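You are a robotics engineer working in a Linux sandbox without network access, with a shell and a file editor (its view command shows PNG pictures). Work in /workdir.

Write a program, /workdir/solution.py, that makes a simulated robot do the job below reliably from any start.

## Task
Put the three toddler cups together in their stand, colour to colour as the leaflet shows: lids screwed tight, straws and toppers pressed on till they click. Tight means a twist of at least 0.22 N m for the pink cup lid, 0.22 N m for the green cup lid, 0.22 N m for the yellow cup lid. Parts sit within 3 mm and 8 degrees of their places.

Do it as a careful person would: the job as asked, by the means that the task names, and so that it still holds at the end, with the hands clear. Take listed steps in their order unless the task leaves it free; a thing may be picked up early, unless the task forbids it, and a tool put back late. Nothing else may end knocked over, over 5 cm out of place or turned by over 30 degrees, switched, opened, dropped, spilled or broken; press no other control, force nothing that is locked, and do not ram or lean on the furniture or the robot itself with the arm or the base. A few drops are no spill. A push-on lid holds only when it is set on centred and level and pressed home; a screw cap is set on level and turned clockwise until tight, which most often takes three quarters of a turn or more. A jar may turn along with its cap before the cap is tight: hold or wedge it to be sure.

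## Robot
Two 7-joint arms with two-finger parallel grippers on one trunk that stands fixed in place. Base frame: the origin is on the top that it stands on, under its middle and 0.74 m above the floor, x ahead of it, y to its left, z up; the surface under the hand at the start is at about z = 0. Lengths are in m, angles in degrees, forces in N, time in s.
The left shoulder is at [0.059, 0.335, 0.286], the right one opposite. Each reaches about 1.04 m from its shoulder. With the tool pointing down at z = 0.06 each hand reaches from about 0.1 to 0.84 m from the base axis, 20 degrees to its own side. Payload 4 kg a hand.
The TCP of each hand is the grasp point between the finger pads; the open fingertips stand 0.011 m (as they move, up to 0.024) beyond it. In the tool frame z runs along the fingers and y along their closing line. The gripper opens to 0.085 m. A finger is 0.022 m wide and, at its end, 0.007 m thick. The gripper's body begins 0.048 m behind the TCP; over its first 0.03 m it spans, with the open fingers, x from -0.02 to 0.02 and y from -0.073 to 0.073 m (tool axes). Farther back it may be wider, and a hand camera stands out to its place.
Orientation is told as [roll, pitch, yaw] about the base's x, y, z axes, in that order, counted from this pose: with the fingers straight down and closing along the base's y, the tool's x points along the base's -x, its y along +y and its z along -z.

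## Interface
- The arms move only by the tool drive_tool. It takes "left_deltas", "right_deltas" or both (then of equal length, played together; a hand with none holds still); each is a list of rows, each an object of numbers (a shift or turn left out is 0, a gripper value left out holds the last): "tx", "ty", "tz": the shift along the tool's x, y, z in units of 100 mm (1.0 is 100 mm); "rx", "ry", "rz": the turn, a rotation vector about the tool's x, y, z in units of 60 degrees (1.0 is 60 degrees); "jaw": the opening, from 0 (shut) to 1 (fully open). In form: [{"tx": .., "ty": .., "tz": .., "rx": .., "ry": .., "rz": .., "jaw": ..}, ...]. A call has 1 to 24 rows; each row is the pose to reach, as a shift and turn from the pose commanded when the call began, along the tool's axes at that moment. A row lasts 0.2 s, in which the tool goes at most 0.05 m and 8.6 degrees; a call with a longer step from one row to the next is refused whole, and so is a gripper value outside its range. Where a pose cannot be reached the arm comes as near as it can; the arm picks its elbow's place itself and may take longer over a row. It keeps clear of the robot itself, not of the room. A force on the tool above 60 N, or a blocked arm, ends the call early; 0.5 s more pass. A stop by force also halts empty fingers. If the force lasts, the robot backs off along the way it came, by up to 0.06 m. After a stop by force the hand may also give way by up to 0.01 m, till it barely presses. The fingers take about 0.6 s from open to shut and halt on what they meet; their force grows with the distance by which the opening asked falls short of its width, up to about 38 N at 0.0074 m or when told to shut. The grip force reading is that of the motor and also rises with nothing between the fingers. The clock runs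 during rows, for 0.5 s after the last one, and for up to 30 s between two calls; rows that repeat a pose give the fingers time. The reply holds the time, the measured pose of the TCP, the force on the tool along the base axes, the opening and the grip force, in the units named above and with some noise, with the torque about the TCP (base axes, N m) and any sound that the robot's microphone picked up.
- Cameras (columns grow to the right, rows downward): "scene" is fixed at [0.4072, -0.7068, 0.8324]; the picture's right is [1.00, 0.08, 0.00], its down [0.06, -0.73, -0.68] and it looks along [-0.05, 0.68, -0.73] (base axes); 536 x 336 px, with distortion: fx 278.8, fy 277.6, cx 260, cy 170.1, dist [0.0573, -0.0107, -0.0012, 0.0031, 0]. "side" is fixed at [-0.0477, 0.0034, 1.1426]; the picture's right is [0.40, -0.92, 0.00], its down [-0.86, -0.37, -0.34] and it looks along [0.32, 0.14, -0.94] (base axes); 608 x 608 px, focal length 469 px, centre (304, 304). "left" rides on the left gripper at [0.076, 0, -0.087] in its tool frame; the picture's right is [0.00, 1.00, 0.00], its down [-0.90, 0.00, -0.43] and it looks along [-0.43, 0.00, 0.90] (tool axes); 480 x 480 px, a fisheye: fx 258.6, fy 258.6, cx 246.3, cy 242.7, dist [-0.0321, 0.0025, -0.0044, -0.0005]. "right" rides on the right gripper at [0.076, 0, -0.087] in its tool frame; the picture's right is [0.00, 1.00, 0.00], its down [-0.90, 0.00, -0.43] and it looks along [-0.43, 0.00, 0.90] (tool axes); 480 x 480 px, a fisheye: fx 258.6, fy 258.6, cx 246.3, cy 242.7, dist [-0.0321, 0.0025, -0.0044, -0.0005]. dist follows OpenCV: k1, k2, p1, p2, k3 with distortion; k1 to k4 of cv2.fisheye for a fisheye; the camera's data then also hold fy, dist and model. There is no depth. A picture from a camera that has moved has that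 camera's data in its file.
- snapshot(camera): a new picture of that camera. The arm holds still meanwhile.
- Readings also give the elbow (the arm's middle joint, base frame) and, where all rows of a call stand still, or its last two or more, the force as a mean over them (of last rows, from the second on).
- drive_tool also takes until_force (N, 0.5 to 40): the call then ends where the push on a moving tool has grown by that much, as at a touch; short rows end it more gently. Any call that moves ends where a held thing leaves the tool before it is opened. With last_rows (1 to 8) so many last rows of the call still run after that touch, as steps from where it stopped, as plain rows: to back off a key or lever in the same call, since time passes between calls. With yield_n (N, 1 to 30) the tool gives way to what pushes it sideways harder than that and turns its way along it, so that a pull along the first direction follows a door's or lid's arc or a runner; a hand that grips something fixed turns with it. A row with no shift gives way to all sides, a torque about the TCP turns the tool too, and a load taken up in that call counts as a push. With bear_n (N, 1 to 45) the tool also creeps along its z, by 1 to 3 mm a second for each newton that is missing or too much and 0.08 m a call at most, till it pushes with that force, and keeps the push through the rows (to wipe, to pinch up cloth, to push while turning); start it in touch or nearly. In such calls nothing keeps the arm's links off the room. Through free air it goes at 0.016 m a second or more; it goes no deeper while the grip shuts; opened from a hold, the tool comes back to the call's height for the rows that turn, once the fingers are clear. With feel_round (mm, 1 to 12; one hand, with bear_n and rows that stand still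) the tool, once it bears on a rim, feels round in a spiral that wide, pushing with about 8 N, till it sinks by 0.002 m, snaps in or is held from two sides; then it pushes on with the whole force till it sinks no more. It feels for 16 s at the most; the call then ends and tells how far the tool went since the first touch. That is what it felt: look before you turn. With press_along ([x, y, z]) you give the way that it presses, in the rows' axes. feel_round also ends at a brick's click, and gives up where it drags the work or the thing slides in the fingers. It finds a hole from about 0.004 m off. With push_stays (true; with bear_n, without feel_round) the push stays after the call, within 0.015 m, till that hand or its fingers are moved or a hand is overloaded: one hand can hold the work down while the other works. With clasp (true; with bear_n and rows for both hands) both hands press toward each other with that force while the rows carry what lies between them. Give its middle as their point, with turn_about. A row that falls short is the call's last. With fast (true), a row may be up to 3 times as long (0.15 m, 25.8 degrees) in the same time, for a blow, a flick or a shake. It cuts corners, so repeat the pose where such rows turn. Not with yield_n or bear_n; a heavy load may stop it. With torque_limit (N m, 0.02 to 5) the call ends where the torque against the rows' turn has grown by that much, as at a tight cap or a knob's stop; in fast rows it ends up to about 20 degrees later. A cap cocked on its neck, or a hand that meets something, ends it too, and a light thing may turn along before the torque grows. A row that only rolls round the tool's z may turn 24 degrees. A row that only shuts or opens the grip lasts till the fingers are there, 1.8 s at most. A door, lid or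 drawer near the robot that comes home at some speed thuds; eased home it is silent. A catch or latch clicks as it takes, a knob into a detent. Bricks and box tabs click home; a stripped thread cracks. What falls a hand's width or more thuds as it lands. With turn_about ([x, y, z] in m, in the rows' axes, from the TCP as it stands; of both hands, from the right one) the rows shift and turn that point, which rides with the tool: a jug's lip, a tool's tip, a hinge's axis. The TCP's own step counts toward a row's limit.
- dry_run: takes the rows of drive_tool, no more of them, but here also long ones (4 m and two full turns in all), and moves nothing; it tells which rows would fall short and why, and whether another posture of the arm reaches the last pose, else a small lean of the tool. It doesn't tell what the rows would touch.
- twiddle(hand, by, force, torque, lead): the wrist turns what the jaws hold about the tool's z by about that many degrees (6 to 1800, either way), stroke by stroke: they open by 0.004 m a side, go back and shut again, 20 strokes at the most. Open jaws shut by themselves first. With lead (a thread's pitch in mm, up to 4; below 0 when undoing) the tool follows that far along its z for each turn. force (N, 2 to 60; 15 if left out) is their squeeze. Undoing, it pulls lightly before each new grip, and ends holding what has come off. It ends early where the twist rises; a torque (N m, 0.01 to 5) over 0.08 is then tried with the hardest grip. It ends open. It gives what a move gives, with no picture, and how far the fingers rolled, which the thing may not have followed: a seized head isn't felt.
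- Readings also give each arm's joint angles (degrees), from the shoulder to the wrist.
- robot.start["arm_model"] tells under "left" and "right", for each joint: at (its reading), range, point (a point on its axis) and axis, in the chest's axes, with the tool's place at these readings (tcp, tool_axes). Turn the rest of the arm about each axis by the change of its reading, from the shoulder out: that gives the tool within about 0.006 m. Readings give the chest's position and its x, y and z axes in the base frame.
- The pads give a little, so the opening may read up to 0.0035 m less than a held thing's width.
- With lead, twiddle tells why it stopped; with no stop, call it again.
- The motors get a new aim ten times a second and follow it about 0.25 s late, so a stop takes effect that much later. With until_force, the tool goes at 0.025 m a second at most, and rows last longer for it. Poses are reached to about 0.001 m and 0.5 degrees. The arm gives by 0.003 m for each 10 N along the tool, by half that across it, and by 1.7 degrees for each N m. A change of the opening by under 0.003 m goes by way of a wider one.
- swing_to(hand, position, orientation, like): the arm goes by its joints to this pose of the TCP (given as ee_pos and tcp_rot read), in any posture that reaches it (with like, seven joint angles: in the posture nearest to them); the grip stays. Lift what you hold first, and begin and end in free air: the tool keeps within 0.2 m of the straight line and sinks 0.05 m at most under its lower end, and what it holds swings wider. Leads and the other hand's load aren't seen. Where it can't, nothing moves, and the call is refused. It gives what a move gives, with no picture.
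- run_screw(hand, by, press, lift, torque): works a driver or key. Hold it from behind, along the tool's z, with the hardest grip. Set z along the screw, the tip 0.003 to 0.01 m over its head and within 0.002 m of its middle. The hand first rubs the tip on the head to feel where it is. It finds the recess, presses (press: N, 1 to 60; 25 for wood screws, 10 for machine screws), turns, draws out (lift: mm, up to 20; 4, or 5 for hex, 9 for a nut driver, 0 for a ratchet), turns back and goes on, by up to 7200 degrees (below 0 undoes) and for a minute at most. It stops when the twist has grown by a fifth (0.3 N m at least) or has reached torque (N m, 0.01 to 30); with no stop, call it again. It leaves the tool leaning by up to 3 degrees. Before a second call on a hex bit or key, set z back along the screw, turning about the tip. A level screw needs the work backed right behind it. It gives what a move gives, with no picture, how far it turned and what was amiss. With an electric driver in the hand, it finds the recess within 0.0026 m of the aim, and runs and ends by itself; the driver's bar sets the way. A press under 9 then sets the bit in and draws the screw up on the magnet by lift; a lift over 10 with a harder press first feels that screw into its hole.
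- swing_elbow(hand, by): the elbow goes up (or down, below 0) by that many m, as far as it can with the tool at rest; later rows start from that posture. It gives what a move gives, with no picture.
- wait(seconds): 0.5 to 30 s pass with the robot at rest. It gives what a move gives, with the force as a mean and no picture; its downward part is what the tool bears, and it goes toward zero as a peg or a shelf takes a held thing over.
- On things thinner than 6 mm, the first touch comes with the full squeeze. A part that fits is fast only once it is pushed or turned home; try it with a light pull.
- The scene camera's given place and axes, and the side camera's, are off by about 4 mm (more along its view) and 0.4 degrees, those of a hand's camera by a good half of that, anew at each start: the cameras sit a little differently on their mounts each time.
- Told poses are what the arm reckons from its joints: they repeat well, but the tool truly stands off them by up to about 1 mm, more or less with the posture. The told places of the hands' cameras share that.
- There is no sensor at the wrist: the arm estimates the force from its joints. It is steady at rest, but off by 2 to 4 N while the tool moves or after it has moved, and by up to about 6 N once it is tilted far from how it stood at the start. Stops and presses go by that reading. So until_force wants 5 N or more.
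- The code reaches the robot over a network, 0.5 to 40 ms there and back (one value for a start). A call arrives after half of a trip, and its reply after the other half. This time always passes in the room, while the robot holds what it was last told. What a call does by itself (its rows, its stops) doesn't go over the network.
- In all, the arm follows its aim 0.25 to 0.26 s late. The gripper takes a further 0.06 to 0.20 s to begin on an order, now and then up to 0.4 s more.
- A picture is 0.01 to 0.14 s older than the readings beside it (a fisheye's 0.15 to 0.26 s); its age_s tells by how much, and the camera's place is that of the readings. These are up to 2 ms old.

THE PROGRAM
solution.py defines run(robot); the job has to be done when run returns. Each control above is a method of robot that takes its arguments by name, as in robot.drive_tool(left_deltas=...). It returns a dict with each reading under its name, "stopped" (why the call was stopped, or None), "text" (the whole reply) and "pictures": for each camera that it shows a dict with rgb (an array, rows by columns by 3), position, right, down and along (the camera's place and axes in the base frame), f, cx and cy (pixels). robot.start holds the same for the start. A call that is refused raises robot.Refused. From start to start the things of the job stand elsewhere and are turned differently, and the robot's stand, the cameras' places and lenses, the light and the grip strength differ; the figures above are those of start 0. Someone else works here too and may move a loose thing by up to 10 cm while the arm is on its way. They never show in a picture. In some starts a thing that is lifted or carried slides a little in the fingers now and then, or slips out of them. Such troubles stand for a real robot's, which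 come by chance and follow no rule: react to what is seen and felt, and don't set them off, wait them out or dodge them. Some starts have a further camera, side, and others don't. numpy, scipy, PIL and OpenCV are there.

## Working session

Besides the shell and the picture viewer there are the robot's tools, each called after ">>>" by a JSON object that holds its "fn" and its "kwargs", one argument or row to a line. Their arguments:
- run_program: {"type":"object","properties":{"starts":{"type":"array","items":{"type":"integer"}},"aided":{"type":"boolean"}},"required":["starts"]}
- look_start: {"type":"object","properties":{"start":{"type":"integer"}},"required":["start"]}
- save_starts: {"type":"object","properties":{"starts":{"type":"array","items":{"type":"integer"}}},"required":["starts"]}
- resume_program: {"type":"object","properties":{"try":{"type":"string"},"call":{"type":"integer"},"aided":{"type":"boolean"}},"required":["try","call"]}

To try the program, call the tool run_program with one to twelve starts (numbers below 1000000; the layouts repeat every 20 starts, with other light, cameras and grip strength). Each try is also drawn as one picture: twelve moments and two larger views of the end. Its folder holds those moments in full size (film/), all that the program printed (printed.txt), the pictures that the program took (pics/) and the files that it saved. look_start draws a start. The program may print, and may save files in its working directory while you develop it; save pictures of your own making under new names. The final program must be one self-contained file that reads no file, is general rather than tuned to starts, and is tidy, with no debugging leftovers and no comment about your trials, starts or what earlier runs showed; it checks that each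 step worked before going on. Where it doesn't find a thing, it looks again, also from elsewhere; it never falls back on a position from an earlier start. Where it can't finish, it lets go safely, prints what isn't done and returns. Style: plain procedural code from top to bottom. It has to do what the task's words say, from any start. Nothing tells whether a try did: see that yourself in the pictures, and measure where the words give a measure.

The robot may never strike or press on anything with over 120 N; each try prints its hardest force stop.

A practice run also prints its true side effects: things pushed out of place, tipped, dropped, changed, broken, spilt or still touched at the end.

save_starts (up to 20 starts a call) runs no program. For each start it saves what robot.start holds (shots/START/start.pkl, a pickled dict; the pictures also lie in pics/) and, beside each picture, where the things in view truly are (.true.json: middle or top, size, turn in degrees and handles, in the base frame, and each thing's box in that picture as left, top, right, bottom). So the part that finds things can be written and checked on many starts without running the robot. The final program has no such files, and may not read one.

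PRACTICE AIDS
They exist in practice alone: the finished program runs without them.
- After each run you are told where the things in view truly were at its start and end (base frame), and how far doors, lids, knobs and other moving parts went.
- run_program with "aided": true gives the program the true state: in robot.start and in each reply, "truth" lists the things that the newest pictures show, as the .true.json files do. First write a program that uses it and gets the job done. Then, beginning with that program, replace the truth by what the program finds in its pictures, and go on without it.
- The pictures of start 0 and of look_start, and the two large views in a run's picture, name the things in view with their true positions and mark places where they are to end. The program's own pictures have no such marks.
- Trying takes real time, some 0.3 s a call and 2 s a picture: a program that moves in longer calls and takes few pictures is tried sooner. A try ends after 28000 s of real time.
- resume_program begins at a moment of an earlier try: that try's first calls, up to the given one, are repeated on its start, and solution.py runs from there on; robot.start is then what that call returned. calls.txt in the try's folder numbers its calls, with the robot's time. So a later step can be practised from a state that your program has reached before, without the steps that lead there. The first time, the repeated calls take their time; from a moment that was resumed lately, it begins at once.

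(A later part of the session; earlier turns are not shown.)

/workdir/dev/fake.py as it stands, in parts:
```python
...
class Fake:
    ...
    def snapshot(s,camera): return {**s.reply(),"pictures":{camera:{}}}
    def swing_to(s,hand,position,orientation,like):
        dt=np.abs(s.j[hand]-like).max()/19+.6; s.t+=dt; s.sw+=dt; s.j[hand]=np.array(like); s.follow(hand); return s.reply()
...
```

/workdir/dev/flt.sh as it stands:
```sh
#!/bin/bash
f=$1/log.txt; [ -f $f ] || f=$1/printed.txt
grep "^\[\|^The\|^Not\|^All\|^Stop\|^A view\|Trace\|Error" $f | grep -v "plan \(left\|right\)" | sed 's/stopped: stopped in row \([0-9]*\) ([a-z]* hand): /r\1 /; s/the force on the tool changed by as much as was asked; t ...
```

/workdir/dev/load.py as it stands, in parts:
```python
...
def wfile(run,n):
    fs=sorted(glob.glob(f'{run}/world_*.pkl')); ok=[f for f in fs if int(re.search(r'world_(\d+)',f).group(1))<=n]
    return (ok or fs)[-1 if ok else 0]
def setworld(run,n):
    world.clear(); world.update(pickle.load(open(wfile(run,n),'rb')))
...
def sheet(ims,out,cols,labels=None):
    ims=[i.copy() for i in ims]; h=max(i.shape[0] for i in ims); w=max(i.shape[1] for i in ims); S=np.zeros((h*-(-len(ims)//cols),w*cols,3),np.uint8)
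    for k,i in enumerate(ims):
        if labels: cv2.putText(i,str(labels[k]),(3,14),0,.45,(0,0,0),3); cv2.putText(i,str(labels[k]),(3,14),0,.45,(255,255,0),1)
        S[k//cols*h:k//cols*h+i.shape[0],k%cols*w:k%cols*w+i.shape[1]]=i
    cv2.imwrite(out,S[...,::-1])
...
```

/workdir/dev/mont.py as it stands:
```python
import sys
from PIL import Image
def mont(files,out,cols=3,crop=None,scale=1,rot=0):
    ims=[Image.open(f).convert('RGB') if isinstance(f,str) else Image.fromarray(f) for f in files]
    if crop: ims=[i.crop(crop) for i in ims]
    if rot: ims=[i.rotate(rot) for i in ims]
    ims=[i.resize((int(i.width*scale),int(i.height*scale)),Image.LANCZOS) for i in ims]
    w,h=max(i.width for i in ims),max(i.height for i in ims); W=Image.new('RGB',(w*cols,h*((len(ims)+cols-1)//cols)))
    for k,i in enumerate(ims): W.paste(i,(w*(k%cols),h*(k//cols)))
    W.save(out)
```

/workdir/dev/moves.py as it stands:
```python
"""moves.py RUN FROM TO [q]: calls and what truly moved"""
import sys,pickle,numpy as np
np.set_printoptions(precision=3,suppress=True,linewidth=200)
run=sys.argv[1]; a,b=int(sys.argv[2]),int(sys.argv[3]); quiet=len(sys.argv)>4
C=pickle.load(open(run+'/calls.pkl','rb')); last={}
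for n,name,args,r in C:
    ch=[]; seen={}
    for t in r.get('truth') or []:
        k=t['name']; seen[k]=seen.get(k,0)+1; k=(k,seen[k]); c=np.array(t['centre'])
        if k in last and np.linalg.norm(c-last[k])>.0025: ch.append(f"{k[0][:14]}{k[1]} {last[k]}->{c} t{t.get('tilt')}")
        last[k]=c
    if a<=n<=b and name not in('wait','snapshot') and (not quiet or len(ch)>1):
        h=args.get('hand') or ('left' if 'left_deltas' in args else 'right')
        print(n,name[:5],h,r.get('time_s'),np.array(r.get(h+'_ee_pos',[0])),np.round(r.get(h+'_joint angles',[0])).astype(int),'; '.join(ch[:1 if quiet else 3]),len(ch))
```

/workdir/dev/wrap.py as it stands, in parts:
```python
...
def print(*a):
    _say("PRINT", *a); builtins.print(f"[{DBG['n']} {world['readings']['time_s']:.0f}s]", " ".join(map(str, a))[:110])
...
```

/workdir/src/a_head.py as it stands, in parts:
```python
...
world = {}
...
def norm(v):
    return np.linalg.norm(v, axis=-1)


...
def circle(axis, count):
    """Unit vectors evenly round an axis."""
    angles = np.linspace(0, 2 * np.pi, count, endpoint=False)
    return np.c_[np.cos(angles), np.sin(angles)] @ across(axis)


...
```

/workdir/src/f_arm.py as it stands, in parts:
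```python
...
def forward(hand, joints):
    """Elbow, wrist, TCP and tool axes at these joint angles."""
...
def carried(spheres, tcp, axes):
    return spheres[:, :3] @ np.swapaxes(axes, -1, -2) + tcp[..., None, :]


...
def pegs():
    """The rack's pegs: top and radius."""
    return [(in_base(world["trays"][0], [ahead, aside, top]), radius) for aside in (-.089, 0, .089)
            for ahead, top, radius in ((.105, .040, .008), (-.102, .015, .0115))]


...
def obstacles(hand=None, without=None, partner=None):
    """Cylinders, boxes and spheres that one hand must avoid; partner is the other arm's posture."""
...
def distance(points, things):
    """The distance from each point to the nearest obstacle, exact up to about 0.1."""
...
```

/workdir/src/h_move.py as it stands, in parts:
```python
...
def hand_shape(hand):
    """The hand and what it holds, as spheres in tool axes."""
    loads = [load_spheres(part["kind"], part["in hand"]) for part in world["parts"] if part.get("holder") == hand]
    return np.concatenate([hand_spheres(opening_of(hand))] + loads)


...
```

```bash
cd /workdir && export OMP_NUM_THREADS=1 OPENBLAS_NUM_THREADS=1 && cat > dev/jumps.py <<'E'
"""things that moved while no hand was near them"""
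import sys,pickle,numpy as np
np.set_printoptions(precision=3,suppress=True,linewidth=200)
for run in sys.argv[1:]:
    C=pickle.load(open(run+'/calls.pkl','rb')); last=None; pos=None; out=[]
    for n,name,args,r in C:
        T=r.get('truth') or []
        if 'left_ee_pos' not in r or not T: continue
        now=[np.array(r[h+'_ee_pos']) for h in('left','right')]
        if last:
            for t in T:
                c=np.array(t['centre']); same=[np.array(u['centre']) for u in last if u['name']==t['name']]
                if len(same)!=sum(u['name']==t['name'] for u in T): continue
                o=min(same,key=lambda x:np.linalg.norm(x-c)); d=np.linalg.norm(o-c)
                if d>.004 and min(np.linalg.norm(p-o) for p in pos)>.075: out.append(f"{n} {name[:5]} {r['time_s']:.0f}s {t['name'][:14]} {o}->{c} t{t.get('tilt')} hand {min(np.linalg.norm(p-o) for p in pos):.2f}/{min(np.linalg.norm(p-o) for p in now):.2f}")
        last,pos=T,now
    print('==',run,len(out)); print('\n'.join(out[:12]))
E
python3 dev/jumps.py runs/018_start{3,5,10,11,12,14,17} runs/016_start* runs/017* 2>&1 | cut -c1-150
```

```text
== runs/018_start3 14
161 drive 353s bamboo cup sta [ 0.242 -0.083  0.013]->[ 0.248 -0.078  0.013] t0 hand 0.11/0.10
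161 drive 353s pink cup boot [0.283 0.009 0.032]->[0.287 0.013 0.032] t0 hand 0.20/0.19
161 drive 353s green cup boot [ 0.247 -0.084  0.032]->[ 0.252 -0.08   0.032] t0 hand 0.10/0.10
329 swing 666s straw seal [ 0.435 -0.47   0.019]->[ 0.44  -0.434  0.019] t77 hand 0.32/0.24
329 swing 666s straw seal [ 0.435 -0.47   0.019]->[ 0.501 -0.415  0.187] t31 hand 0.32/0.24
329 swing 666s pink cup lid [ 0.273 -0.506  0.023]->[ 0.28  -0.481  0.023] t0 hand 0.18/0.32
329 swing 666s green cup lid [ 0.347 -0.32   0.023]->[ 0.343 -0.291  0.023] t0 hand 0.36/0.27
329 swing 666s green drinking [ 0.169 -0.293  0.03 ]->[ 0.163 -0.274  0.03 ] t0 hand 0.34/0.39
330 swing 669s straw seal [0.288 0.012 0.079]->[ 0.32  -0.22   0.155] t10 hand 0.48/0.28
353 swing 711s straw seal [ 0.44  -0.434  0.019]->[ 0.436 -0.455  0.019] t76 hand 0.22/0.09
353 swing 711s pink cup lid [ 0.28  -0.481  0.023]->[ 0.276 -0.492  0.023] t0 hand 0.25/0.10
353 swing 711s green cup lid [ 0.343 -0.291  0.023]->[ 0.346 -0.304  0.023] t0 hand 0.14/0.16
== runs/018_start5 3
509 swing 1039s straw seal [ 0.275 -0.535  0.022]->[ 0.358 -0.532  0.186] t73 hand 0.32/0.23
604 swing 1244s straw seal [0.28  0.05  0.079]->[ 0.261 -0.184  0.215] t1 hand 0.52/0.30
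642 swing 1309s straw seal [0.28  0.05  0.079]->[ 0.287 -0.045  0.215] t1 hand 0.52/0.22
== runs/018_start10 2
323 swing 642s straw seal [0.371 0.187 0.079]->[0.284 0.005 0.286] t20 hand 0.42/0.33
360 swing 715s straw seal [0.338 0.093 0.079]->[0.285 0.033 0.185] t1 hand 0.49/0.19
== runs/018_start11 3
291 swing 587s straw seal [ 0.289 -0.225  0.019]->[0.278 0.077 0.301] t1 hand 0.16/0.46
486 swing 1012s straw seal [0.318 0.145 0.079]->[0.314 0.013 0.184] t0 hand 0.35/0.20
587 swing 1232s straw seal [0.334 0.048 0.079]->[ 0.381 -0.079  0.185] t1 hand 0.42/0.21
== runs/018_start12 5
338 swing 682s straw seal [ 0.133 -0.552  0.015]->[ 0.242 -0.567  0.19 ] t72 hand 0.31/0.22
339 swing 687s straw seal [0.28  0.051 0.079]->[ 0.284 -0.057  0.192] t1 hand 0.52/0.19
375 swing 754s straw seal [ 0.278 -0.051  0.079]->[ 0.407 -0.124  0.161] t3 hand 0.52/0.21
441 swing 889s straw seal [ 0.278 -0.051  0.079]->[ 0.129 -0.187  0.153] t46 hand 0.32/0.20
442 swing 892s straw seal [ 0.278 -0.051  0.079]->[ 0.258 -0.115  0.184] t0 hand 0.20/0.18
== runs/018_start14 4
336 swing 702s pink cup boot [0.281 0.44  0.021]->[0.342 0.461 0.021] t0 hand 0.18/0.06
574 swing 1146s straw seal [ 0.264 -0.134  0.019]->[0.242 0.15  0.307] t11 hand 0.21/0.45
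611 swing 1215s straw seal [0.279 0.249 0.079]->[0.257 0.188 0.186] t1 hand 0.36/0.18
647 swing 1275s straw seal [0.278 0.151 0.079]->[0.258 0.085 0.216] t1 hand 0.25/0.21
== runs/018_start17 10
299 swing 583s straw seal [ 0.231 -0.175  0.022]->[0.423 0.12  0.339] t31 hand 0.22/0.50
317 drive 616s pink cup boot [0.39  0.221 0.032]->[0.384 0.215 0.044] t32 hand 0.21/0.14
317 drive 616s pink toddler c [0.39  0.22  0.066]->[0.37  0.201 0.073] t34 hand 0.18/0.10
318 drive 618s pink cup boot [0.384 0.215 0.044]->[0.39  0.22  0.037] t12 hand 0.13/0.20
318 drive 618s pink toddler c [0.37  0.201 0.073]->[0.385 0.214 0.071] t12 hand 0.10/0.17
675 drive 1347s pink toddler c [0.385 0.22  0.068]->[0.389 0.22  0.066] t0 hand 0.08/0.08
804 swing 1643s straw seal [0.386 0.02  0.079]->[ 0.19  -0.146  0.183] t87 hand 0.31/0.25
805 swing 1645s straw seal [0.389 0.219 0.079]->[0.239 0.141 0.066] t74 hand 0.40/0.13
838 swing 1713s straw seal [0.389 0.219 0.079]->[0.306 0.161 0.392] t13 hand 0.14/0.39
839 swing 1715s straw seal [0.389 0.219 0.079]->[0.429 0.121 0.183] t0 hand 0.39/0.20
== runs/016_start0 9
139 drive 270s pink cup boot [0.33  0.241 0.032]->[0.337 0.244 0.032] t0 hand 0.10/0.10
218 drive 395s bamboo cup sta [0.348 0.145 0.013]->[0.343 0.148 0.013] t0 hand 0.15/0.13
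218 drive 395s pink cup boot [0.336 0.245 0.033]->[0.33  0.247 0.032] t0 hand 0.09/0.07
218 drive 395s green cup boot [0.352 0.146 0.032]->[0.348 0.149 0.032] t0 hand 0.14/0.12
218 drive 395s yellow cup boo [0.368 0.047 0.032]->[0.365 0.05  0.032] t0 hand 0.22/0.21
326 swing 539s straw seal [ 0.185 -0.311  0.018]->[0.287 0.045 0.271] t37 hand 0.36/0.36
370 swing 606s straw seal [0.329 0.246 0.079]->[0.308 0.077 0.132] t0 hand 0.37/0.21
409 swing 661s straw seal [0.347 0.148 0.079]->[ 0.506 -0.005  0.279] t49 hand 0.49/0.31
410 swing 663s straw seal [0.347 0.148 0.079]->[0.384 0.083 0.185] t1 hand 0.31/0.19
== runs/016_start2 4
102 swing 195s green cup boot [0.317 0.227 0.021]->[0.362 0.274 0.021] t0 hand 0.21/0.06
532 swing 836s straw seal [ 0.403 -0.376  0.019]->[ 0.463 -0.253  0.4  ] t92 hand 0.23/0.41
533 swing 843s straw seal [ 0.141 -0.146  0.015]->[0.314 0.057 0.186] t0 hand 0.49/0.35
570 drive 920s straw seal [ 0.403 -0.376  0.019]->[ 0.402 -0.37   0.019] t76 hand 0.13/0.13
== runs/016_start4 6
294 drive 471s yellow cup boo [0.341 0.225 0.032]->[0.339 0.224 0.036] t10 hand 0.09/0.09
297 swing 475s yellow cup boo [0.34  0.226 0.039]->[0.339 0.226 0.032] t0 hand 0.10/0.13
545 swing 880s straw seal [ 0.519 -0.262  0.017]->[ 0.436 -0.119  0.264] t40 hand 0.36/0.36
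586 swing 934s straw seal [0.289 0.029 0.079]->[ 0.36  -0.08   0.311] t40 hand 0.26/0.30
587 swing 936s straw seal [0.289 0.029 0.079]->[0.328 0.176 0.189] t1 hand 0.30/0.23
631 swing 1016s straw seal [0.312 0.126 0.079]->[0.297 0.303 0.124] t1 hand 0.36/0.21
== runs/016_start7 5
235 drive 369s pink cup boot [0.351 0.15  0.032]->[0.352 0.152 0.036] t10 hand 0.09/0.09
237 drive 371s pink cup boot [0.352 0.151 0.035]->[0.35  0.149 0.032] t0 hand 0.09/0.10
427 swing 649s straw seal [ 0.407 -0.313  0.019]->[ 0.472 -0.172  0.272] t25 hand 0.16/0.35
468 swing 706s straw seal [0.352 0.148 0.079]->[ 0.414 -0.069  0.301] t53 hand 0.52/0.33
508 swing 761s straw seal [0.345 0.053 0.079]->[ 0.318 -0.085  0.186] t1 hand 0.37/0.21
Traceback (most recent call last):
  File "/workdir/dev/jumps.py", line 5, in <module>
    C=pickle.load(open(run+'/calls.pkl','rb')); last=None; pos=None; out=[]
                  ~~~~^^^^^^^^^^^^^^^^^^^^^^^
FileNotFoundError: [Errno 2] No such file or directory: 'runs/017_start6/calls.pkl'
```

```bash
cd /workdir && export OMP_NUM_THREADS=1 OPENBLAS_NUM_THREADS=1 && cat dev/data.py dev/w4.py; ls shots | head -30 | tr '\n' ' '; ls runs/*/survey.pkl | wc -l; dev/flt.sh runs/018_start3 150 | awk -F'[][ ]' '$2>=300 && $2<=372' | grep -v "stand True\|route"
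```

```text
import glob,pickle
def survey(s):
    f=sorted(glob.glob(f'/workdir/runs/01[1-4]_start{100+s}/survey.pkl'))[-1]
    d=pickle.load(open(f,'rb'))
    for i,p in enumerate(d['pics']): p.setdefault('tag','survey' if i<12 else 'calib')
    return d
_s=survey
def survey(s):
    if s<100: return _s(s)
    return pickle.load(open(sorted(glob.glob(f'/workdir/runs/*_start{s}/survey.pkl'))[-1],'rb'))
exec(open('dev/load.py').read())
names=list(range(20))+sorted(glob.glob('runs/016_start*'))
for name in names[int(sys.argv[1])::2]:
    V,T=survey_of(name); find_parts(V,[p for p in world['parts'] if p['kind']!='seal']); things=obstacles()
    out=[]
    for p in world['parts']:
        if p['kind']=='seal': continue
        if p['pose'] is None: out.append(p['colour']+p['kind']+':MISSING'); continue
        m=middle_of(p['kind'],p['pose']); e=min([norm((m-t['centre'])[:2])*1000 for t in T if kind_of(t['name'])==(p['kind'],p['colour'])],default=-1)
        if e>2.5 or p['pose'][1][2]<.99 or p['score']<.6: out.append(f"{p['colour'][0]}{p['kind']}:{p['score']:.2f}/{e:.0f}t{angle_between(p['pose'][1],UP):.0f}")
    T=[t for t in T if 'seal' in t['name']]; R=[]
    for k,g in enumerate(tube_guesses(V)+[(at_height(top, TRAY_FLOOR), UP) for top, _ in pegs()]):
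        pose,s=seal_fit(g,best_views(V,middle_of('seal',g),things,3)); m=middle_of('seal',pose)
        s6=match('seal',None,pose,best_views(V,m,things,6),np.zeros((1,6)),m)[0] if s>.2 else 0
        if s>.2: s7=search('seal',None,pose,best_views(V,m,things,6),freedoms(np.eye(3)*.001,[UP,across(pose[1])[0]]),3,100)[1]
        d=[norm((m-t['centre'])[:2]) for t in T]
        if s>.2: R.append((s,s6,s7,min(d),int(np.argmin(d)),m,pose))
    best=[max([r for r in R if r[4]==i and r[3]<.006],key=lambda r:r[0],default=(0,0,0)) for i in range(len(T))]
    F=[r for r in R if r[3]>.05 and r[5][1]>world['corner'][1]]; fl=[max([r[i] for r in F],default=0) for i in range(3)]
    print(str(name)[-7:],' '.join(out),'| true',np.round([min(b[i] for b in best) for i in range(3)],2),'false',np.round(fl,2),len(T),f"edge {min(t['centre'][1] for t in T)-world['corner'][1]:.3f}",flush=True)
0 1 10 11 12 13 14 15 16 17 18 19 2 3 4 5 6 7 8 9 23
[305 609s]    right {'until_force': 7} r12 TOUCH [] pos [0.2947, 0.0001, 0.1397] F [-1.0, -2.3, 0.9] 
[305 609s] insert True foot [0.2865 0.0141 0.0291] F [-1.0, -2.3, 0.9]
[310 615s] stack pink seal True score 0.69 [0.2883 0.0109 0.029 ] off ring [-0.5 -1.4] err [ 0.3 -1.1 -0.8] tilt 0.0/0
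[310 615s] === FIT green seal try 1 (array([ 0.2441, -0.4073,  0.0179]), array([ 0.5044, -0.8359,  0.2162]))
[314 623s] measure 1 score 0.55 [ 0.2461 -0.4065  0.0176] err [ 1.1  0.5 -1.4] tilt 74.3/76
[318 630s] measure 2 score 0.55 [ 0.2465 -0.4065  0.018 ] err [ 1.5  0.5 -1. ] tilt 74.3/76
[326 641s] gripped right 0.0139 39.7 F [-0.3, -1.6, -0.9]
[333 672s] in hand score 0.33 w 0.0139  [0. 0. 0.] 0.0 err [-2.6 -0.8  0.2] tilt 0.3/4
[333 672s] stand False [  0.2538  -0.0814 249.5246]
[333 672s] stack green cup True score 0.88 [ 0.2524 -0.0799  0.018 ] off ring [-1.4  1.5] err [-0.6  0.1 -1. ] tilt 0.0/0
[333 672s] seat True [ 0.2524 -0.0799  0.029 ] err [-0.6  0.1 -1. ] tilt 0.0/0
[337 677s] in hand score 0.28 w 0.0139  [0. 0. 0.] 0.0 err [-2.6 -0.9 -0.4] tilt 0.2/4
[337 677s] stand False [  0.2538  -0.0814 249.5246]
[337 677s] stack green cup True score 0.85 [ 0.2524 -0.0799  0.018 ] off ring [-1.4  1.4] err [-0.6  0.1 -1. ] tilt 0.0/0
[337 677s] seat True [ 0.2524 -0.0799  0.029 ] err [-0.6  0.1 -1. ] tilt 0.0/0
[345 691s]    right {'until_force': 7} r12 TOUCH [] pos [0.2592, -0.0919, 0.1398] F [0.4, -2.4, 0.4] 
[345 691s] insert True foot [ 0.251  -0.0788  0.0298] F [0.4, -2.4, 0.4]
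[350 697s] stack green seal True score 0.79 [ 0.2524 -0.0792  0.029 ] off ring [-1.4  2.2] err [ 0.4 -0.2 -0.8] tilt 0.0/0
[350 697s] === FIT yellow seal try 1 (array([ 0.4349, -0.4701,  0.0185]), array([-0.6593,  0.714 ,  0.2358]))
[350 697s] plan NONE cpu 1.6
[350 697s] --- INSPECT yellow seal
[363 728s] plan NONE cpu 1.3
[363 728s] --- RELAY yellow seal
[368 755s] GONE [('yellow lid', array([ 0.4397, -0.5644,  0.018 ]))]
[368 755s] measure 1 score 0.75 [ 0.4357 -0.4543  0.0182] err [-0.3  0.7 -0.8] tilt 75.0/76
[372 760s] measure 2 score 0.68 [ 0.4359 -0.4543  0.0172] err [-0.1  0.7 -1.8] tilt 75.7/76
```

```bash
cd /workdir && export OMP_NUM_THREADS=1 OPENBLAS_NUM_THREADS=1 && python3 dev/moves.py runs/018_start3 326 364; cat > /tmp/a.py <<'E'
exec(open('dev/load.py').read())
import json
for s in range(20):
    f=sorted(glob.glob(f'shots/{s}/**/*.true.json',recursive=True)); T={}
    for g in f:
        d=json.load(open(g)); d=d if isinstance(d,list) else d.get('things',d)
        for t in d: T[t['name'],tuple(np.round(t['centre'],2))]=t
    print(s,[ (np.round(t['centre'],3).tolist(),t['tilt']) for t in T.values() if 'seal' in t['name']], [(t['name'][:9],t['tilt']) for t in T.values() if 'seal' not in t['name'] and t['tilt']>5])
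E
python3 /tmp/a.py
```

```text
326 drive right 640.9 [ 0.275 -0.453  0.048] [-26  34   2 124   1  41 -42]  0
327 drive right 643.5 [ 0.275 -0.454  0.099] [-26  27   2 122   1  50 -42] straw seal3 [ 0.244 -0.407  0.019]->[ 0.244 -0.407  0.07 ] t76 1
328 swing right 658.2 [ 0.177 -0.623  0.127] [-27  13  32 141  30  15 -24] straw seal3 [ 0.244 -0.407  0.07 ]->[ 0.144 -0.605  0.077] t51 1
329 swing right 666.3 [ 0.475 -0.401  0.242] [-51  18  -6 131 101 -54  -6] straw seal2 [ 0.435 -0.47   0.019]->[ 0.44  -0.434  0.019] t77; straw seal3 [ 0.144 -0.605  0.077]->[ 0.501 -0.415  0.187] t31; pink cup lid1 [ 0.273 -0.506  0.023]->[ 0.28  -0.481  0.023] t0 5
330 swing right 669.2 [ 0.318 -0.23   0.216] [-22  28   0 120 141 -79 -20] straw seal3 [ 0.501 -0.415  0.187]->[ 0.32  -0.22   0.155] t10 1
331 swing right 670.7 [ 0.296 -0.155  0.162] [ -9  39   0 121 135 -73 -16] straw seal3 [ 0.32  -0.22   0.155]->[ 0.291 -0.141  0.101] t4 1
334 swing right 674.5 [ 0.296 -0.155  0.282] [ -9  23   0 116 138 -89 -31] straw seal3 [ 0.291 -0.141  0.101]->[ 0.291 -0.141  0.222] t4 1
335 swing right 676.0 [ 0.26  -0.092  0.239] [  1  25   0 125 129 -77 -27] straw seal3 [ 0.291 -0.141  0.222]->[ 0.255 -0.079  0.178] t4 1
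338 drive right 679.1 [ 0.26  -0.093  0.239] [  0  25  -1 125 129 -77 -26]  0
339 drive right 680.0 [ 0.261 -0.094  0.238] [  0  25   0 125 130 -77 -27]  0
340 drive right 680.9 [ 0.259 -0.093  0.239] [  0  25  -1 125 129 -77 -26] straw seal3 [ 0.256 -0.08   0.177]->[ 0.254 -0.079  0.179] t4 1
341 drive right 685.4 [ 0.261 -0.093  0.147] [  0  40  -1 128 124 -66 -12] straw seal3 [ 0.254 -0.079  0.179]->[ 0.255 -0.079  0.086] t3 1
342 drive right 686.3 [ 0.26  -0.094  0.147] [  0  40  -1 128 125 -66 -12]  0
343 drive right 687.2 [ 0.26  -0.094  0.148] [  0  40  -1 128 125 -66 -12]  0
344 drive right 688.1 [ 0.26  -0.092  0.146] [  0  40  -1 128 125 -66 -12]  0
345 drive right 691.1 [ 0.259 -0.092  0.14 ] [  0  41  -2 128 124 -65 -11] straw seal3 [ 0.254 -0.079  0.086]->[ 0.253 -0.079  0.079] t2 1
346 drive right 692.2 [ 0.26  -0.092  0.14 ] [  0  41  -1 128 124 -64 -11]  0
347 drive right 693.9 [ 0.282 -0.13   0.166] [ -4  37   1 124 132 -72 -16]  0
348 drive right 695.4 [ 0.281 -0.13   0.165] [ -4  37   1 124 132 -72 -16]  0
351 drive right 700.3 [ 0.281 -0.13   0.165] [ -4  37   1 124 132 -72 -16]  0
352 swing right 703.3 [ 0.359 -0.291  0.163] [-27  11  -9 134 141 -39 -24]  0
353 swing right 710.6 [ 0.363 -0.444  0.071] [-42  30 -28 127  28  30 -28] straw seal2 [ 0.44  -0.434  0.019]->[ 0.436 -0.455  0.019] t76; pink cup lid1 [ 0.28  -0.481  0.023]->[ 0.276 -0.492  0.023] t0; green cup lid1 [ 0.343 -0.291  0.023]->[ 0.346 -0.304  0.023] t0 4
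356 swing right 716.2 [ 0.129 -0.597  0.096] [-89  31 -43 129  48  52  16]  0
357 swing right 718.1 [ 0.369 -0.58   0.06 ] [-76  49 -57 113  55  50  38]  0
360 swing right 723.5 [ 0.399 -0.551  0.256] [-27  12  -6 106  20  58  -6]  0
361 swing right 727.0 [ 0.414 -0.446  0.06 ] [  4  34  30 120 -31  34 -42]  0
364 drive right 748.5 [ 0.414 -0.446  0.06 ] [  4  34  30 120 -31  34 -42]  0
0 [([0.358, -0.394, 0.017], 74), ([0.185, -0.311, 0.018], 82), ([0.577, -0.328, 0.015], 76)] []
1 [([0.323, -0.057, 0.015], 76), ([0.435, -0.247, 0.019], 76), ([0.536, -0.322, 0.018], 80)] []
2 [([0.141, -0.146, 0.015], 76), ([0.403, -0.376, 0.019], 76), ([0.423, -0.578, 0.015], 76)] []
3 [([0.492, -0.365, 0.017], 74), ([0.435, -0.47, 0.019], 77), ([0.245, -0.407, 0.019], 76)] []
4 [([0.163, -0.051, 0.015], 76), ([0.519, -0.262, 0.017], 74), ([0.291, -0.29, 0.019], 76)] []
5 [([0.481, -0.308, 0.02], 84), ([0.275, -0.535, 0.022], 81), ([0.193, -0.581, 0.015], 71)] []
6 [([0.462, -0.202, 0.019], 76), ([0.149, -0.14, 0.015], 76), ([0.28, -0.132, 0.017], 79)] []
7 [([0.547, -0.432, 0.017], 74), ([0.407, -0.313, 0.019], 76), ([0.237, -0.415, 0.022], 80)] []
8 [([0.482, -0.222, 0.019], 83), ([0.413, -0.215, 0.053], 0), ([0.173, -0.209, 0.019], 76)] []
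9 [([0.222, -0.268, 0.019], 76), ([0.449, -0.263, 0.017], 79), ([0.521, -0.166, 0.015], 76)] []
10 [([0.541, -0.248, 0.017], 74), ([0.486, -0.185, 0.019], 76), ([0.502, -0.354, 0.017], 79)] []
11 [([0.354, -0.407, 0.018], 74), ([0.513, -0.275, 0.019], 76), ([0.289, -0.225, 0.019], 77)] []
12 [([0.276, -0.254, 0.017], 74), ([0.452, -0.489, 0.021], 79), ([0.133, -0.552, 0.015], 76)] []
13 [([0.485, -0.408, 0.018], 80), ([0.123, -0.517, 0.017], 74), ([0.387, -0.36, 0.019], 76)] []
14 [([0.264, -0.134, 0.019], 76), ([0.328, -0.373, 0.017], 73), ([0.08, -0.209, 0.015], 76)] [('green dri', 90)]
15 [([0.18, -0.157, 0.015], 77), ([0.381, -0.385, 0.019], 76), ([0.209, -0.584, 0.015], 76)] []
16 [([0.223, -0.386, 0.022], 87), ([0.39, -0.426, 0.016], 71), ([0.314, -0.433, 0.015], 76)] []
17 [([0.514, -0.259, 0.019], 82), ([0.206, -0.392, 0.02], 78), ([0.231, -0.175, 0.022], 80)] [('pink drin', 103)]
18 [([0.224, 0.002, 0.015], 76), ([0.548, -0.392, 0.015], 76), ([0.35, -0.119, 0.017], 74)] []
19 [([0.138, -0.44, 0.017], 79), ([0.242, -0.56, 0.017], 74), ([0.458, -0.31, 0.021], 79)] []
```

```bash
cd /workdir && export OMP_NUM_THREADS=1 OPENBLAS_NUM_THREADS=1 && grep "^\[3[25][0-9] .*route" runs/018_start3/log.txt; cat > /tmp/a.py <<'E'
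exec(open('dev/load.py').read())
run='runs/018_start3'; C={c[0]:c for c in pickle.load(open(run+'/calls.pkl','rb'))}
for n in (329,353):
    setworld(run,n); print(wfile(run,n)); world['readings']=C[n-1][3]
    a=np.array(C[n-1][3]['right_joint angles']); b=np.array(C[n][2]['like']); c=np.array(C[n][3]['right_joint angles']); print(a,b.round(1),c)
    sp=hand_shape('right'); th=obstacles('right')
    for s in np.linspace(0,1,11):
        q=a+s*(c-a); e,w,t,R=forward('right',q); P=carried(sp,t,R); d=distance(P,th)-sp[:,3]; print(f'{s:.1f}',t,'clear',d.min().round(3),P[d.argmin()],sp[d.argmin()],'low',(P[:,2]-sp[:,3]).min().round(3))
print(world['trays'],world['corner'],pegs())
print([ (t['name'],t['centre']) for t in C[328][3]['truth']])
E
python3 /tmp/a.py
```

```text
[327 644s] route right 0.02 None cpu 1.9
[327 644s] route right 0.012 None cpu 2.9
[327 644s] route right 0.008 4 cpu 6.4
[351 700s] route right 0.02 2 cpu 0.5
[355 712s] route right 0.02 2 cpu 0.2
[359 719s] route right 0.02 2 cpu 0.2
runs/018_start3/world_0327_put.pkl
[-26.7  13.4  31.6 141.   30.1  15.3 -24. ] [-52.   18.   -7.1 131.5 101.  -53.3  -6.4] [-51.2  17.9  -6.  131.4 101.  -53.5  -6.5]
0.0 [ 0.1719 -0.6193  0.1283] clear 0.041 [ 0.1124 -0.5764  0.0449] [-0.0875  0.      0.0684  0.004 ] low 0.041
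0.1 [ 0.2147 -0.6423  0.1347] clear 0.042 [ 0.1522 -0.6174  0.0464] [-0.0875  0.      0.0684  0.004 ] low 0.042
0.2 [ 0.2619 -0.654   0.1426] clear 0.046 [ 0.2006 -0.6467  0.0503] [-0.0875  0.      0.0684  0.004 ] low 0.046
0.3 [ 0.3105 -0.6536  0.1518] clear 0.052 [ 0.2545 -0.6627  0.0563] [-0.0875  0.      0.0684  0.004 ] low 0.052
0.4 [ 0.3576 -0.6413  0.162 ] clear 0.06 [ 0.3106 -0.6645  0.0642] [-0.0875  0.      0.0684  0.004 ] low 0.06
0.5 [ 0.4004 -0.6178  0.1733] clear 0.048 [ 0.411  -0.6463  0.1421] [-0.0124  0.0163  0.0385  0.004 ] low 0.07
0.6 [ 0.4362 -0.5847  0.1855] clear 0.062 [ 0.4152 -0.6262  0.0846] [-0.0875  0.      0.0684  0.004 ] low 0.081
0.7 [ 0.4628 -0.544   0.1985] clear 0.088 [ 0.4571 -0.5888  0.0971] [-0.0875  0.      0.0684  0.004 ] low 0.093
0.8 [ 0.4788 -0.4981  0.2123] clear 0.078 [ 0.5113 -0.4994  0.1864] [-0.0022  0.0062  0.0411  0.004 ] low 0.107
0.9 [ 0.4832 -0.45    0.2268] clear 0.07 [ 0.5073 -0.4892  0.1258] [-0.0875  0.      0.0684  0.004 ] low 0.122
1.0 [ 0.4758 -0.4023  0.2419] clear 0.076 [ 0.5126 -0.4031  0.2185] [-0.0124  0.0163  0.0385  0.004 ] low 0.138
runs/018_start3/world_0350_fit.pkl
[-27.1  11.2  -9.4 133.8 140.9 -39.3 -24.4] [-43.1  29.1 -30.  127.7  29.2  29.9 -30.1] [-41.7  29.6 -27.8 126.8  27.5  29.6 -28. ]
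0.0 [ 0.361  -0.293   0.1624] clear 0.064 [ 0.408  -0.2868  0.1651] [-0.008   0.0461  0.0081  0.0037] low 0.136
0.1 [ 0.4134 -0.3023  0.166 ] clear 0.027 [ 0.4581 -0.2915  0.1777] [0.008  0.0461 0.0081 0.0037] low 0.137
0.2 [ 0.4567 -0.3236  0.1685] clear 0.045 [ 0.4192 -0.304   0.1468] [ 0.008  -0.0461  0.0081  0.0037] low 0.137
0.3 [ 0.488  -0.3537  0.1674] clear 0.053 [ 0.4565 -0.3256  0.1457] [ 0.008  -0.0461  0.0081  0.0037] low 0.136
0.4 [ 0.5056 -0.3885  0.1614] clear 0.043 [ 0.546  -0.4091  0.1754] [0.008  0.0461 0.0081 0.0037] low 0.13
0.5 [ 0.5085 -0.423   0.15  ] clear 0.046 [ 0.5435 -0.4528  0.162 ] [0.008  0.0461 0.0081 0.0037] low 0.121
0.6 [ 0.4975 -0.4523  0.134 ] clear 0.055 [ 0.5121 -0.4094  0.2514] [ 0.079  0.    -0.098  0.026] low 0.107
0.7 [ 0.4745 -0.4719  0.1149] clear 0.056 [ 0.4613 -0.4307  0.0953] [-0.008  -0.0461  0.0081  0.0037] low 0.092
0.8 [ 0.4424 -0.4785  0.0955] clear 0.029 [ 0.4366 -0.4342  0.0796] [-0.008  -0.0461  0.0081  0.0037] low 0.076
0.9 [ 0.4053 -0.4701  0.0789] clear 0.018 [ 0.4172 -0.4259  0.0685] [ 0.0027 -0.0461  0.0081  0.0037] low 0.063
1.0 [ 0.3675 -0.4465  0.0685] clear 0.021 [ 0.3912 -0.4062  0.0605] [ 0.008  -0.0461  0.0081  0.0037] low 0.057
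[array([ 0.307, -0.416,  0.   ]), array([0.307, 0.315, 0.   ])] [ 0.601 -0.609] [(array([ 0.412, -0.505,  0.04 ]), 0.008), (array([ 0.205, -0.505,  0.015]), 0.0115), (array([ 0.412, -0.416,  0.04 ]), 0.008), (array([ 0.205, -0.416,  0.015]), 0.0115), (array([ 0.412, -0.327,  0.04 ]), 0.008), (array([ 0.205, -0.327,  0.015]), 0.0115)]
[('bamboo cup stand', [0.248, -0.078, 0.013]), ('pink cup boot', [0.288, 0.013, 0.032]), ('pink toddler cup', [0.288, 0.013, 0.066]), ('straw seal', [0.288, 0.012, 0.079]), ('green cup boot', [0.252, -0.08, 0.032]), ('green toddler cup', [0.253, -0.08, 0.066]), ('straw seal', [0.435, -0.47, 0.019]), ('yellow cup boot', [0.219, -0.174, 0.032]), ('yellow toddler cup', [0.218, -0.174, 0.066]), ('straw seal', [0.144, -0.605, 0.077]), ('pink cup lid', [0.273, -0.506, 0.023]), ('pink drinking straw', [0.118, -0.418, 0.026]), ('rabbit topper', [0.057, 0.167, 0.028]), ('green cup lid', [0.347, -0.32, 0.023]), ('green drinking straw', [0.169, -0.293, 0.03]), ('frog topper', [0.202, 0.285, 0.026])]
```

```bash
cd /workdir && export OMP_NUM_THREADS=1 OPENBLAS_NUM_THREADS=1 && cat > /tmp/a.py <<'E'
exec(open('dev/load.py').read())
rows=[]
for run in sorted(glob.glob('runs/01[68]_start*')):
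    if not os.path.exists(run+'/calls.pkl'): continue
    C=pickle.load(open(run+'/calls.pkl','rb'))
    for p,c in zip(C,C[1:]):
        if c[1]=='swing_to' and p[1]=='swing_to' and p[2]['hand']==c[2]['hand']:
            h=c[2]['hand']; a=np.array(p[3][h+'_joint angles']); b=np.array(c[3][h+'_joint angles']); dt=c[3]['time_s']-p[3]['time_s']
            q=a+np.linspace(0,1,50)[:,None]*(b-a); e,w,t,R=forward(h,q); L=norm(np.diff(t,axis=0)); ang=np.degrees(Rotation.from_matrix(R[1:]@R[:-1].transpose(0,2,1)).magnitude())
            rows.append((run[5:],c[0],dt,np.abs(b-a),L.sum(),L.max()*49,ang.sum(),norm(t[-1]-t[0]),np.degrees(Rotation.from_matrix(R[-1]@R[0].T).magnitude()),a,b))
pickle.dump(rows,open('/tmp/sw.pkl','wb'))
dt=np.array([r[2] for r in rows]); D=np.array([r[3] for r in rows]); print(len(rows))
import matplotlib; matplotlib.use('Agg'); import matplotlib.pyplot as P
f,ax=P.subplots(1,3,figsize=(15,5)); ax[0].scatter(D.max(1),dt,c=D.argmax(1),cmap='tab10',s=8); ax[1].scatter([r[4] for r in rows],dt,s=8); ax[2].scatter([r[6] for r in rows],dt,s=8); P.savefig('v/a.png',dpi=70)
E
python3 /tmp/a.py
```

```text
1035Traceback (most recent call last):
  File "/tmp/a.py", line 13, in <module>
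    import matplotlib; matplotlib.use('Agg'); import matplotlib.pyplot as P
    ^^^^^^^^^^^^^^^^^
ModuleNotFoundError: No module named 'matplotlib'
```

```bash
cd /workdir && export OMP_NUM_THREADS=1 OPENBLAS_NUM_THREADS=1 && cat > dev/plot.py <<'E'
import cv2,numpy as np
COL=[(255,0,0),(0,160,0),(0,0,255),(200,130,0),(200,0,200),(0,170,170),(0,0,0)]
def scatter(x,y,c=None,n=480,title=''):
    x,y=np.asarray(x,float),np.asarray(y,float); im=np.full((n,n,3),255,np.uint8); lo=np.array([min(x.min(),0),min(y.min(),0)]); hi=np.array([x.max(),y.max()])
    for k in range(len(x)):
        u=(np.array([x[k],y[k]])-lo)/(hi-lo)*(n-50)+30; cv2.circle(im,(int(u[0]),n-int(u[1])),2,COL[0 if c is None else int(c[k])%7],-1)
    cv2.putText(im,f'{title} x {lo[0]:.2f}..{hi[0]:.2f} y {lo[1]:.2f}..{hi[1]:.2f}',(5,15),0,.45,(0,0,0)); return im
E
cat > /tmp/b.py <<'E'
exec(open('dev/load.py').read()); from plot import scatter
rows=pickle.load(open('/tmp/sw.pkl','rb')); dt=np.array([r[2] for r in rows]); D=np.array([r[3] for r in rows])
sheet([scatter(D.max(1),dt,D.argmax(1),title='maxdq'),scatter([r[4] for r in rows],dt,title='len'),scatter([r[6] for r in rows],dt,title='ang')],'v/a.png',3)
E
python3 /tmp/b.py
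```

```text
(no output)
```

View /workdir/v/a.png

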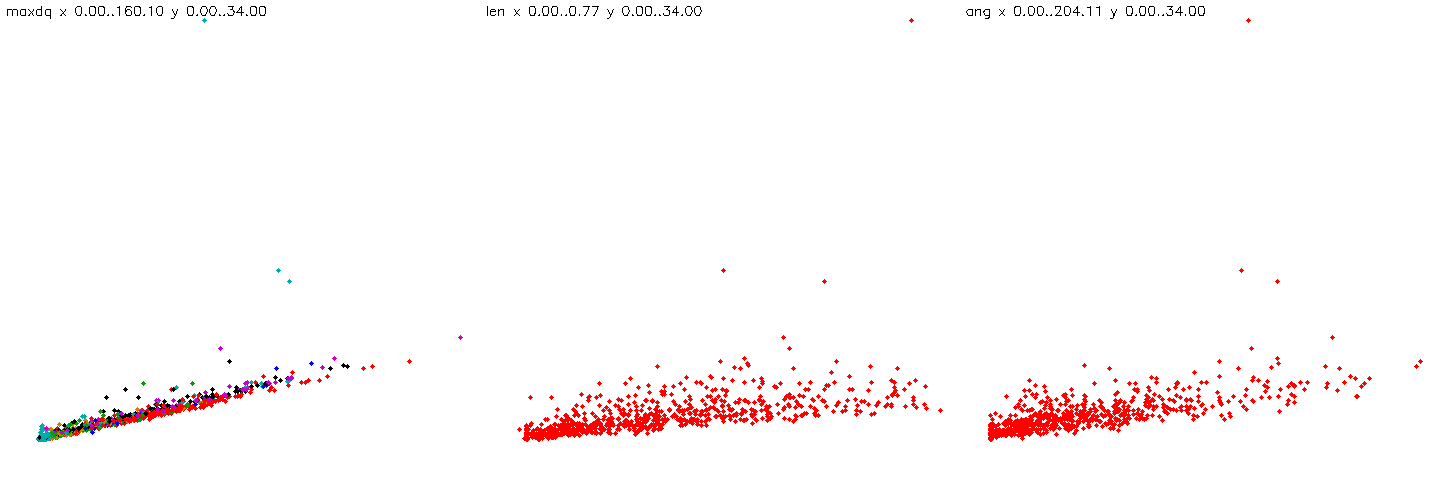

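```bash
cd /workdir && export OMP_NUM_THREADS=1 OPENBLAS_NUM_THREADS=1 && cat > /tmp/b.py <<'E'
exec(open('dev/load.py').read())
rows=pickle.load(open('/tmp/sw.pkl','rb'))
logs={}
def has_log(run,n):
    logs.setdefault(run,open(f'runs/{run}/log.txt').read() if os.path.exists(f'runs/{run}/log.txt') else open(f'runs/{run}/printed.txt').read())
    return f'\n[{n-1} ' in logs[run]
R=[r for r in rows if not has_log(r[0],r[1])]
dt=np.array([r[2] for r in R]); D=np.array([r[3] for r in R]); m=D.max(1)
A=np.c_[m,np.ones(len(m))]; w=np.ones(len(m))
for _ in range(10): x=np.linalg.lstsq(A*w[:,None],dt*w,rcond=None)[0]; res=dt-A@x; w=1/(1+(res/.2)**2)
print(len(R),x,np.percentile(res,[1,10,50,90,95,99]))
for j in range(7): k=D.argmax(1)==j; print(j,k.sum(),np.median(res[k]).round(2))
for k in np.argsort(-res)[:22]:
    r=R[k]; print(r[0],r[1],f'dt {r[2]:.1f} res {res[k]:.1f} len {r[4]:.2f} chord {r[7]:.2f} ang {r[6]:.0f}',r[9].round().astype(int),r[10].round().astype(int))
E
python3 /tmp/b.py
```

```text
1034 [0.0497 0.8094] [-0.4674 -0.2366  0.0088  0.2721  0.5503  1.4261]
0 253 -0.14
1 119 -0.02
2 27 -0.04
3 115 -0.05
4 77 0.12
5 271 0.04
6 172 0.1
018_start8 50 dt 34.0 res 30.0 len 0.72 chord 0.64 ang 123 [ 74   8  10 112  93 -10  60] [ 12  -2 -17 126  66  55  28]
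018_start11 47 dt 14.3 res 8.9 len 0.38 chord 0.24 ang 120 [ 51  37 -27  94  60  26  88] [ 95  34  58  97 148 -66  95]
018_start8 46 dt 13.4 res 7.8 len 0.56 chord 0.39 ang 137 [82 36 27 72 62 21 78] [ 95  45  57  79 142 -76  93]
018_start3 329 dt 8.1 res 3.8 len 0.50 chord 0.39 ang 124 [-27  13  32 141  30  15 -24] [-51  18  -6 131 101 -54  -6]
016_start2 533 dt 7.1 res 2.6 len 0.38 chord 0.36 ang 109 [-18 -11   6 111 -41  70  37] [ 18  25  -1 123 -76  63 -37]
016_start4 1571 dt 5.3 res 2.4 len 0.21 chord 0.18 ang 89 [ 36 -12 -22 131   5  64  96] [ 10  31 -59 136  44  36 137]
018_start14 574 dt 4.9 res 2.3 len 0.53 chord 0.50 ang 92 [ 48  29   0 126  35  64  33] [ 66   1  -8 107  11  34  -2]
018_start12 301 dt 5.3 res 1.5 len 0.45 chord 0.44 ang 69 [ 38 -14 -13  99  14  43 -82] [  96   47    0   85   35   80 -142]
018_start10 360 dt 5.0 res 1.5 len 0.48 chord 0.43 ang 88 [ 57 -25  44 120 -80  18 -40] [ 18  28   0 116 -62  72 -37]
018_start14 498 dt 4.9 res 1.5 len 0.37 chord 0.34 ang 69 [-18   1   6 123   4  39 -15] [ 34  -3  -6 126   0  57 -11]
018_start3 291 dt 4.9 res 1.4 len 0.31 chord 0.30 ang 85 [ -6   7   1 119  -3  41   9] [ -1   4   1 117 -44  81 -44]
018_start3 145 dt 4.2 res 1.4 len 0.51 chord 0.45 ang 129 [  39   15   22  127  -18   62 -121] [ 68  17  -5 100  11  28 -81]
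018_start5 539 dt 6.5 res 1.1 len 0.41 chord 0.29 ang 118 [-40  17  32 134 -16  32  92] [ -55   18  -60  128 -104  -59   27]
018_start14 281 dt 3.1 res 1.0 len 0.37 chord 0.36 ang 56 [ 12  -4 -25 113  -2  36   6] [ 23  22  -1 136  -3  37  -6]
018_start10 506 dt 2.0 res 1.0 len 0.03 chord 0.03 ang 0 [56 32 -1 83  1 65 18] [56 34 -1 86  1 60 18]
018_start10 288 dt 3.1 res 0.9 len 0.12 chord 0.11 ang 56 [ 42  27   2  95 -58  67 -25] [ 39  36   3 100 -83  55 -53]
018_start12 855 dt 2.7 res 0.9 len 0.15 chord 0.15 ang 5 [ 65  13  -3 110  -1  52  52] [ 74  32  -1 115   2  33  44]
016_start7 48 dt 6.9 res 0.9 len 0.43 chord 0.24 ang 137 [ 39  36 -47  93  48  33  85] [ 94  34  58  97 149 -66  95]
018_start10 308 dt 2.7 res 0.9 len 0.43 chord 0.42 ang 58 [  40   30   38  116  -53   94 -134] [  23   50   59   95  -59   73 -145]
018_start8 242 dt 1.9 res 0.9 len 0.03 chord 0.03 ang 0 [ -38   33    0   92  -17   47 -116] [ -38   36    0   94  -18   42 -115]
018_start3 353 dt 7.3 res 0.9 len 0.42 chord 0.18 ang 136 [-27  11  -9 134 141 -39 -24] [-42  30 -28 127  28  30 -28]
018_start11 52 dt 4.0 res 0.9 len 0.42 chord 0.38 ang 87 [ 20 -16   5 100  47  37  17] [-19  -9   2 108   0  80  21]
```

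```bash
cd /workdir && export OMP_NUM_THREADS=1 OPENBLAS_NUM_THREADS=1 && cat > /tmp/b.py <<'E'
exec(open('dev/load.py').read()); from plot import scatter
rows=pickle.load(open('/tmp/sw.pkl','rb')); inner=set()
for f in glob.glob('runs/018*/log.txt'):
    for m in re.finditer(r'\[(\d+) \d+s\] route \w+ [\d.]+ (\d+)',open(f).read()):
        for k in range(2,int(m.group(2))+1): inner.add((f.split('/')[1],int(m.group(1))+k))
R=[r for r in rows if (r[0],r[1]) in inner]
dt=np.array([r[2] for r in R]); D=np.array([r[3] for r in R]); m=D.max(1)
A=np.c_[m,np.ones(len(m))]; w=np.ones(len(m))
for _ in range(10): x=np.linalg.lstsq(A*w[:,None],dt*w,rcond=None)[0]; res=dt-A@x; w=1/(1+(res/.2)**2)
print(len(R),x,np.percentile(res,[1,10,50,90,95,99]))
for k in np.argsort(-res)[:12]:
    r=R[k]; print(r[0],r[1],f'dt {r[2]:.1f} res {res[k]:.1f} len {r[4]:.2f} chord {r[7]:.2f} ang {r[6]:.0f}',r[9].round().astype(int),r[10].round().astype(int))
fl=np.array([r[9][5]*r[10][5]<0 for r in R]); print('flips',np.sort(res[fl]).round(1))
E
python3 /tmp/b.py
```

```text
687 [0.0493 0.8853] [-0.4646 -0.2175  0.0074  0.403   0.5387  1.4303]
018_start8 50 dt 34.0 res 29.9 len 0.72 chord 0.64 ang 123 [ 74   8  10 112  93 -10  60] [ 12  -2 -17 126  66  55  28]
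018_start11 47 dt 14.3 res 8.9 len 0.38 chord 0.24 ang 120 [ 51  37 -27  94  60  26  88] [ 95  34  58  97 148 -66  95]
018_start8 46 dt 13.4 res 7.8 len 0.56 chord 0.39 ang 137 [82 36 27 72 62 21 78] [ 95  45  57  79 142 -76  93]
018_start3 329 dt 8.1 res 3.7 len 0.50 chord 0.39 ang 124 [-27  13  32 141  30  15 -24] [-51  18  -6 131 101 -54  -6]
018_start14 574 dt 4.9 res 2.3 len 0.53 chord 0.50 ang 92 [ 48  29   0 126  35  64  33] [ 66   1  -8 107  11  34  -2]
018_start17 311 dt 4.2 res 1.9 len 0.07 chord 0.07 ang 21 [ 42  35 -17  85  86 -21 -68] [ 49  31 -11  86  58  -1 -40]
018_start12 301 dt 5.3 res 1.4 len 0.45 chord 0.44 ang 69 [ 38 -14 -13  99  14  43 -82] [  96   47    0   85   35   80 -142]
018_start10 360 dt 5.0 res 1.4 len 0.48 chord 0.43 ang 88 [ 57 -25  44 120 -80  18 -40] [ 18  28   0 116 -62  72 -37]
018_start14 498 dt 4.9 res 1.4 len 0.37 chord 0.34 ang 69 [-18   1   6 123   4  39 -15] [ 34  -3  -6 126   0  57 -11]
018_start3 291 dt 4.9 res 1.4 len 0.31 chord 0.30 ang 85 [ -6   7   1 119  -3  41   9] [ -1   4   1 117 -44  81 -44]
018_start3 145 dt 4.2 res 1.3 len 0.51 chord 0.45 ang 129 [  39   15   22  127  -18   62 -121] [ 68  17  -5 100  11  28 -81]
018_start5 539 dt 6.5 res 1.1 len 0.41 chord 0.29 ang 118 [-40  17  32 134 -16  32  92] [ -55   18  -60  128 -104  -59   27]
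flips [-0.2 -0.1 -0.1 -0.1 -0.1 -0.1 -0.  -0.   0.   0.   0.1  0.1  0.2  0.2  0.4  0.4  0.5  0.5  0.5  0.5  0.5  0.6  0.6  0.8  1.1  3.7  7.8  8.9 29.9]
```

```bash
cd /workdir && for t in 54 168 305 469 717 1005; do grep -E " $t\.[0-9]| $((t-1))\.[0-9]" runs/018_start8/calls.txt | head -2 | cut -c1-100; echo; done; sed -n 44,54p runs/018_start8/calls.txt | cut -c1-160; ls runs/018_start3/film runs/00*_start0/film | head -40
```

```text
36 54.3 s swing_to

58 168.5 s swing_to

126 304.8 s drive_tool

230 469.1 s drive_tool

354 716.3 s swing_to
355 717.5 s wait

477 1005.1 s swing_to

44 70.8 s snapshot
45 74.4 s swing_to
46 87.8 s swing_to
47 92.7 s wait
48 92.7 s snapshot
49 104.0 s swing_to
50 138.0 s swing_to
51 142.6 s swing_to
52 145.7 s swing_to
53 147.3 s wait
54 147.5 s snapshot
runs/002_start0/film:
00_0s.png
01_5s.png
02_5s.png
03_12s.png
04_12s.png
05_18s.png
06_18s.png
07_25s.png
08_25s.png
09_31s.png
10_31s.png
11_35s.png

runs/018_start3/film:
00_0s.png
01_36s.png
02_88s.png
03_223s.png
04_310s.png
05_440s.png
06_615s.png
07_875s.png
08_1135s.png
09_1400s.png
10_1636s.png
11_1888s.png
```

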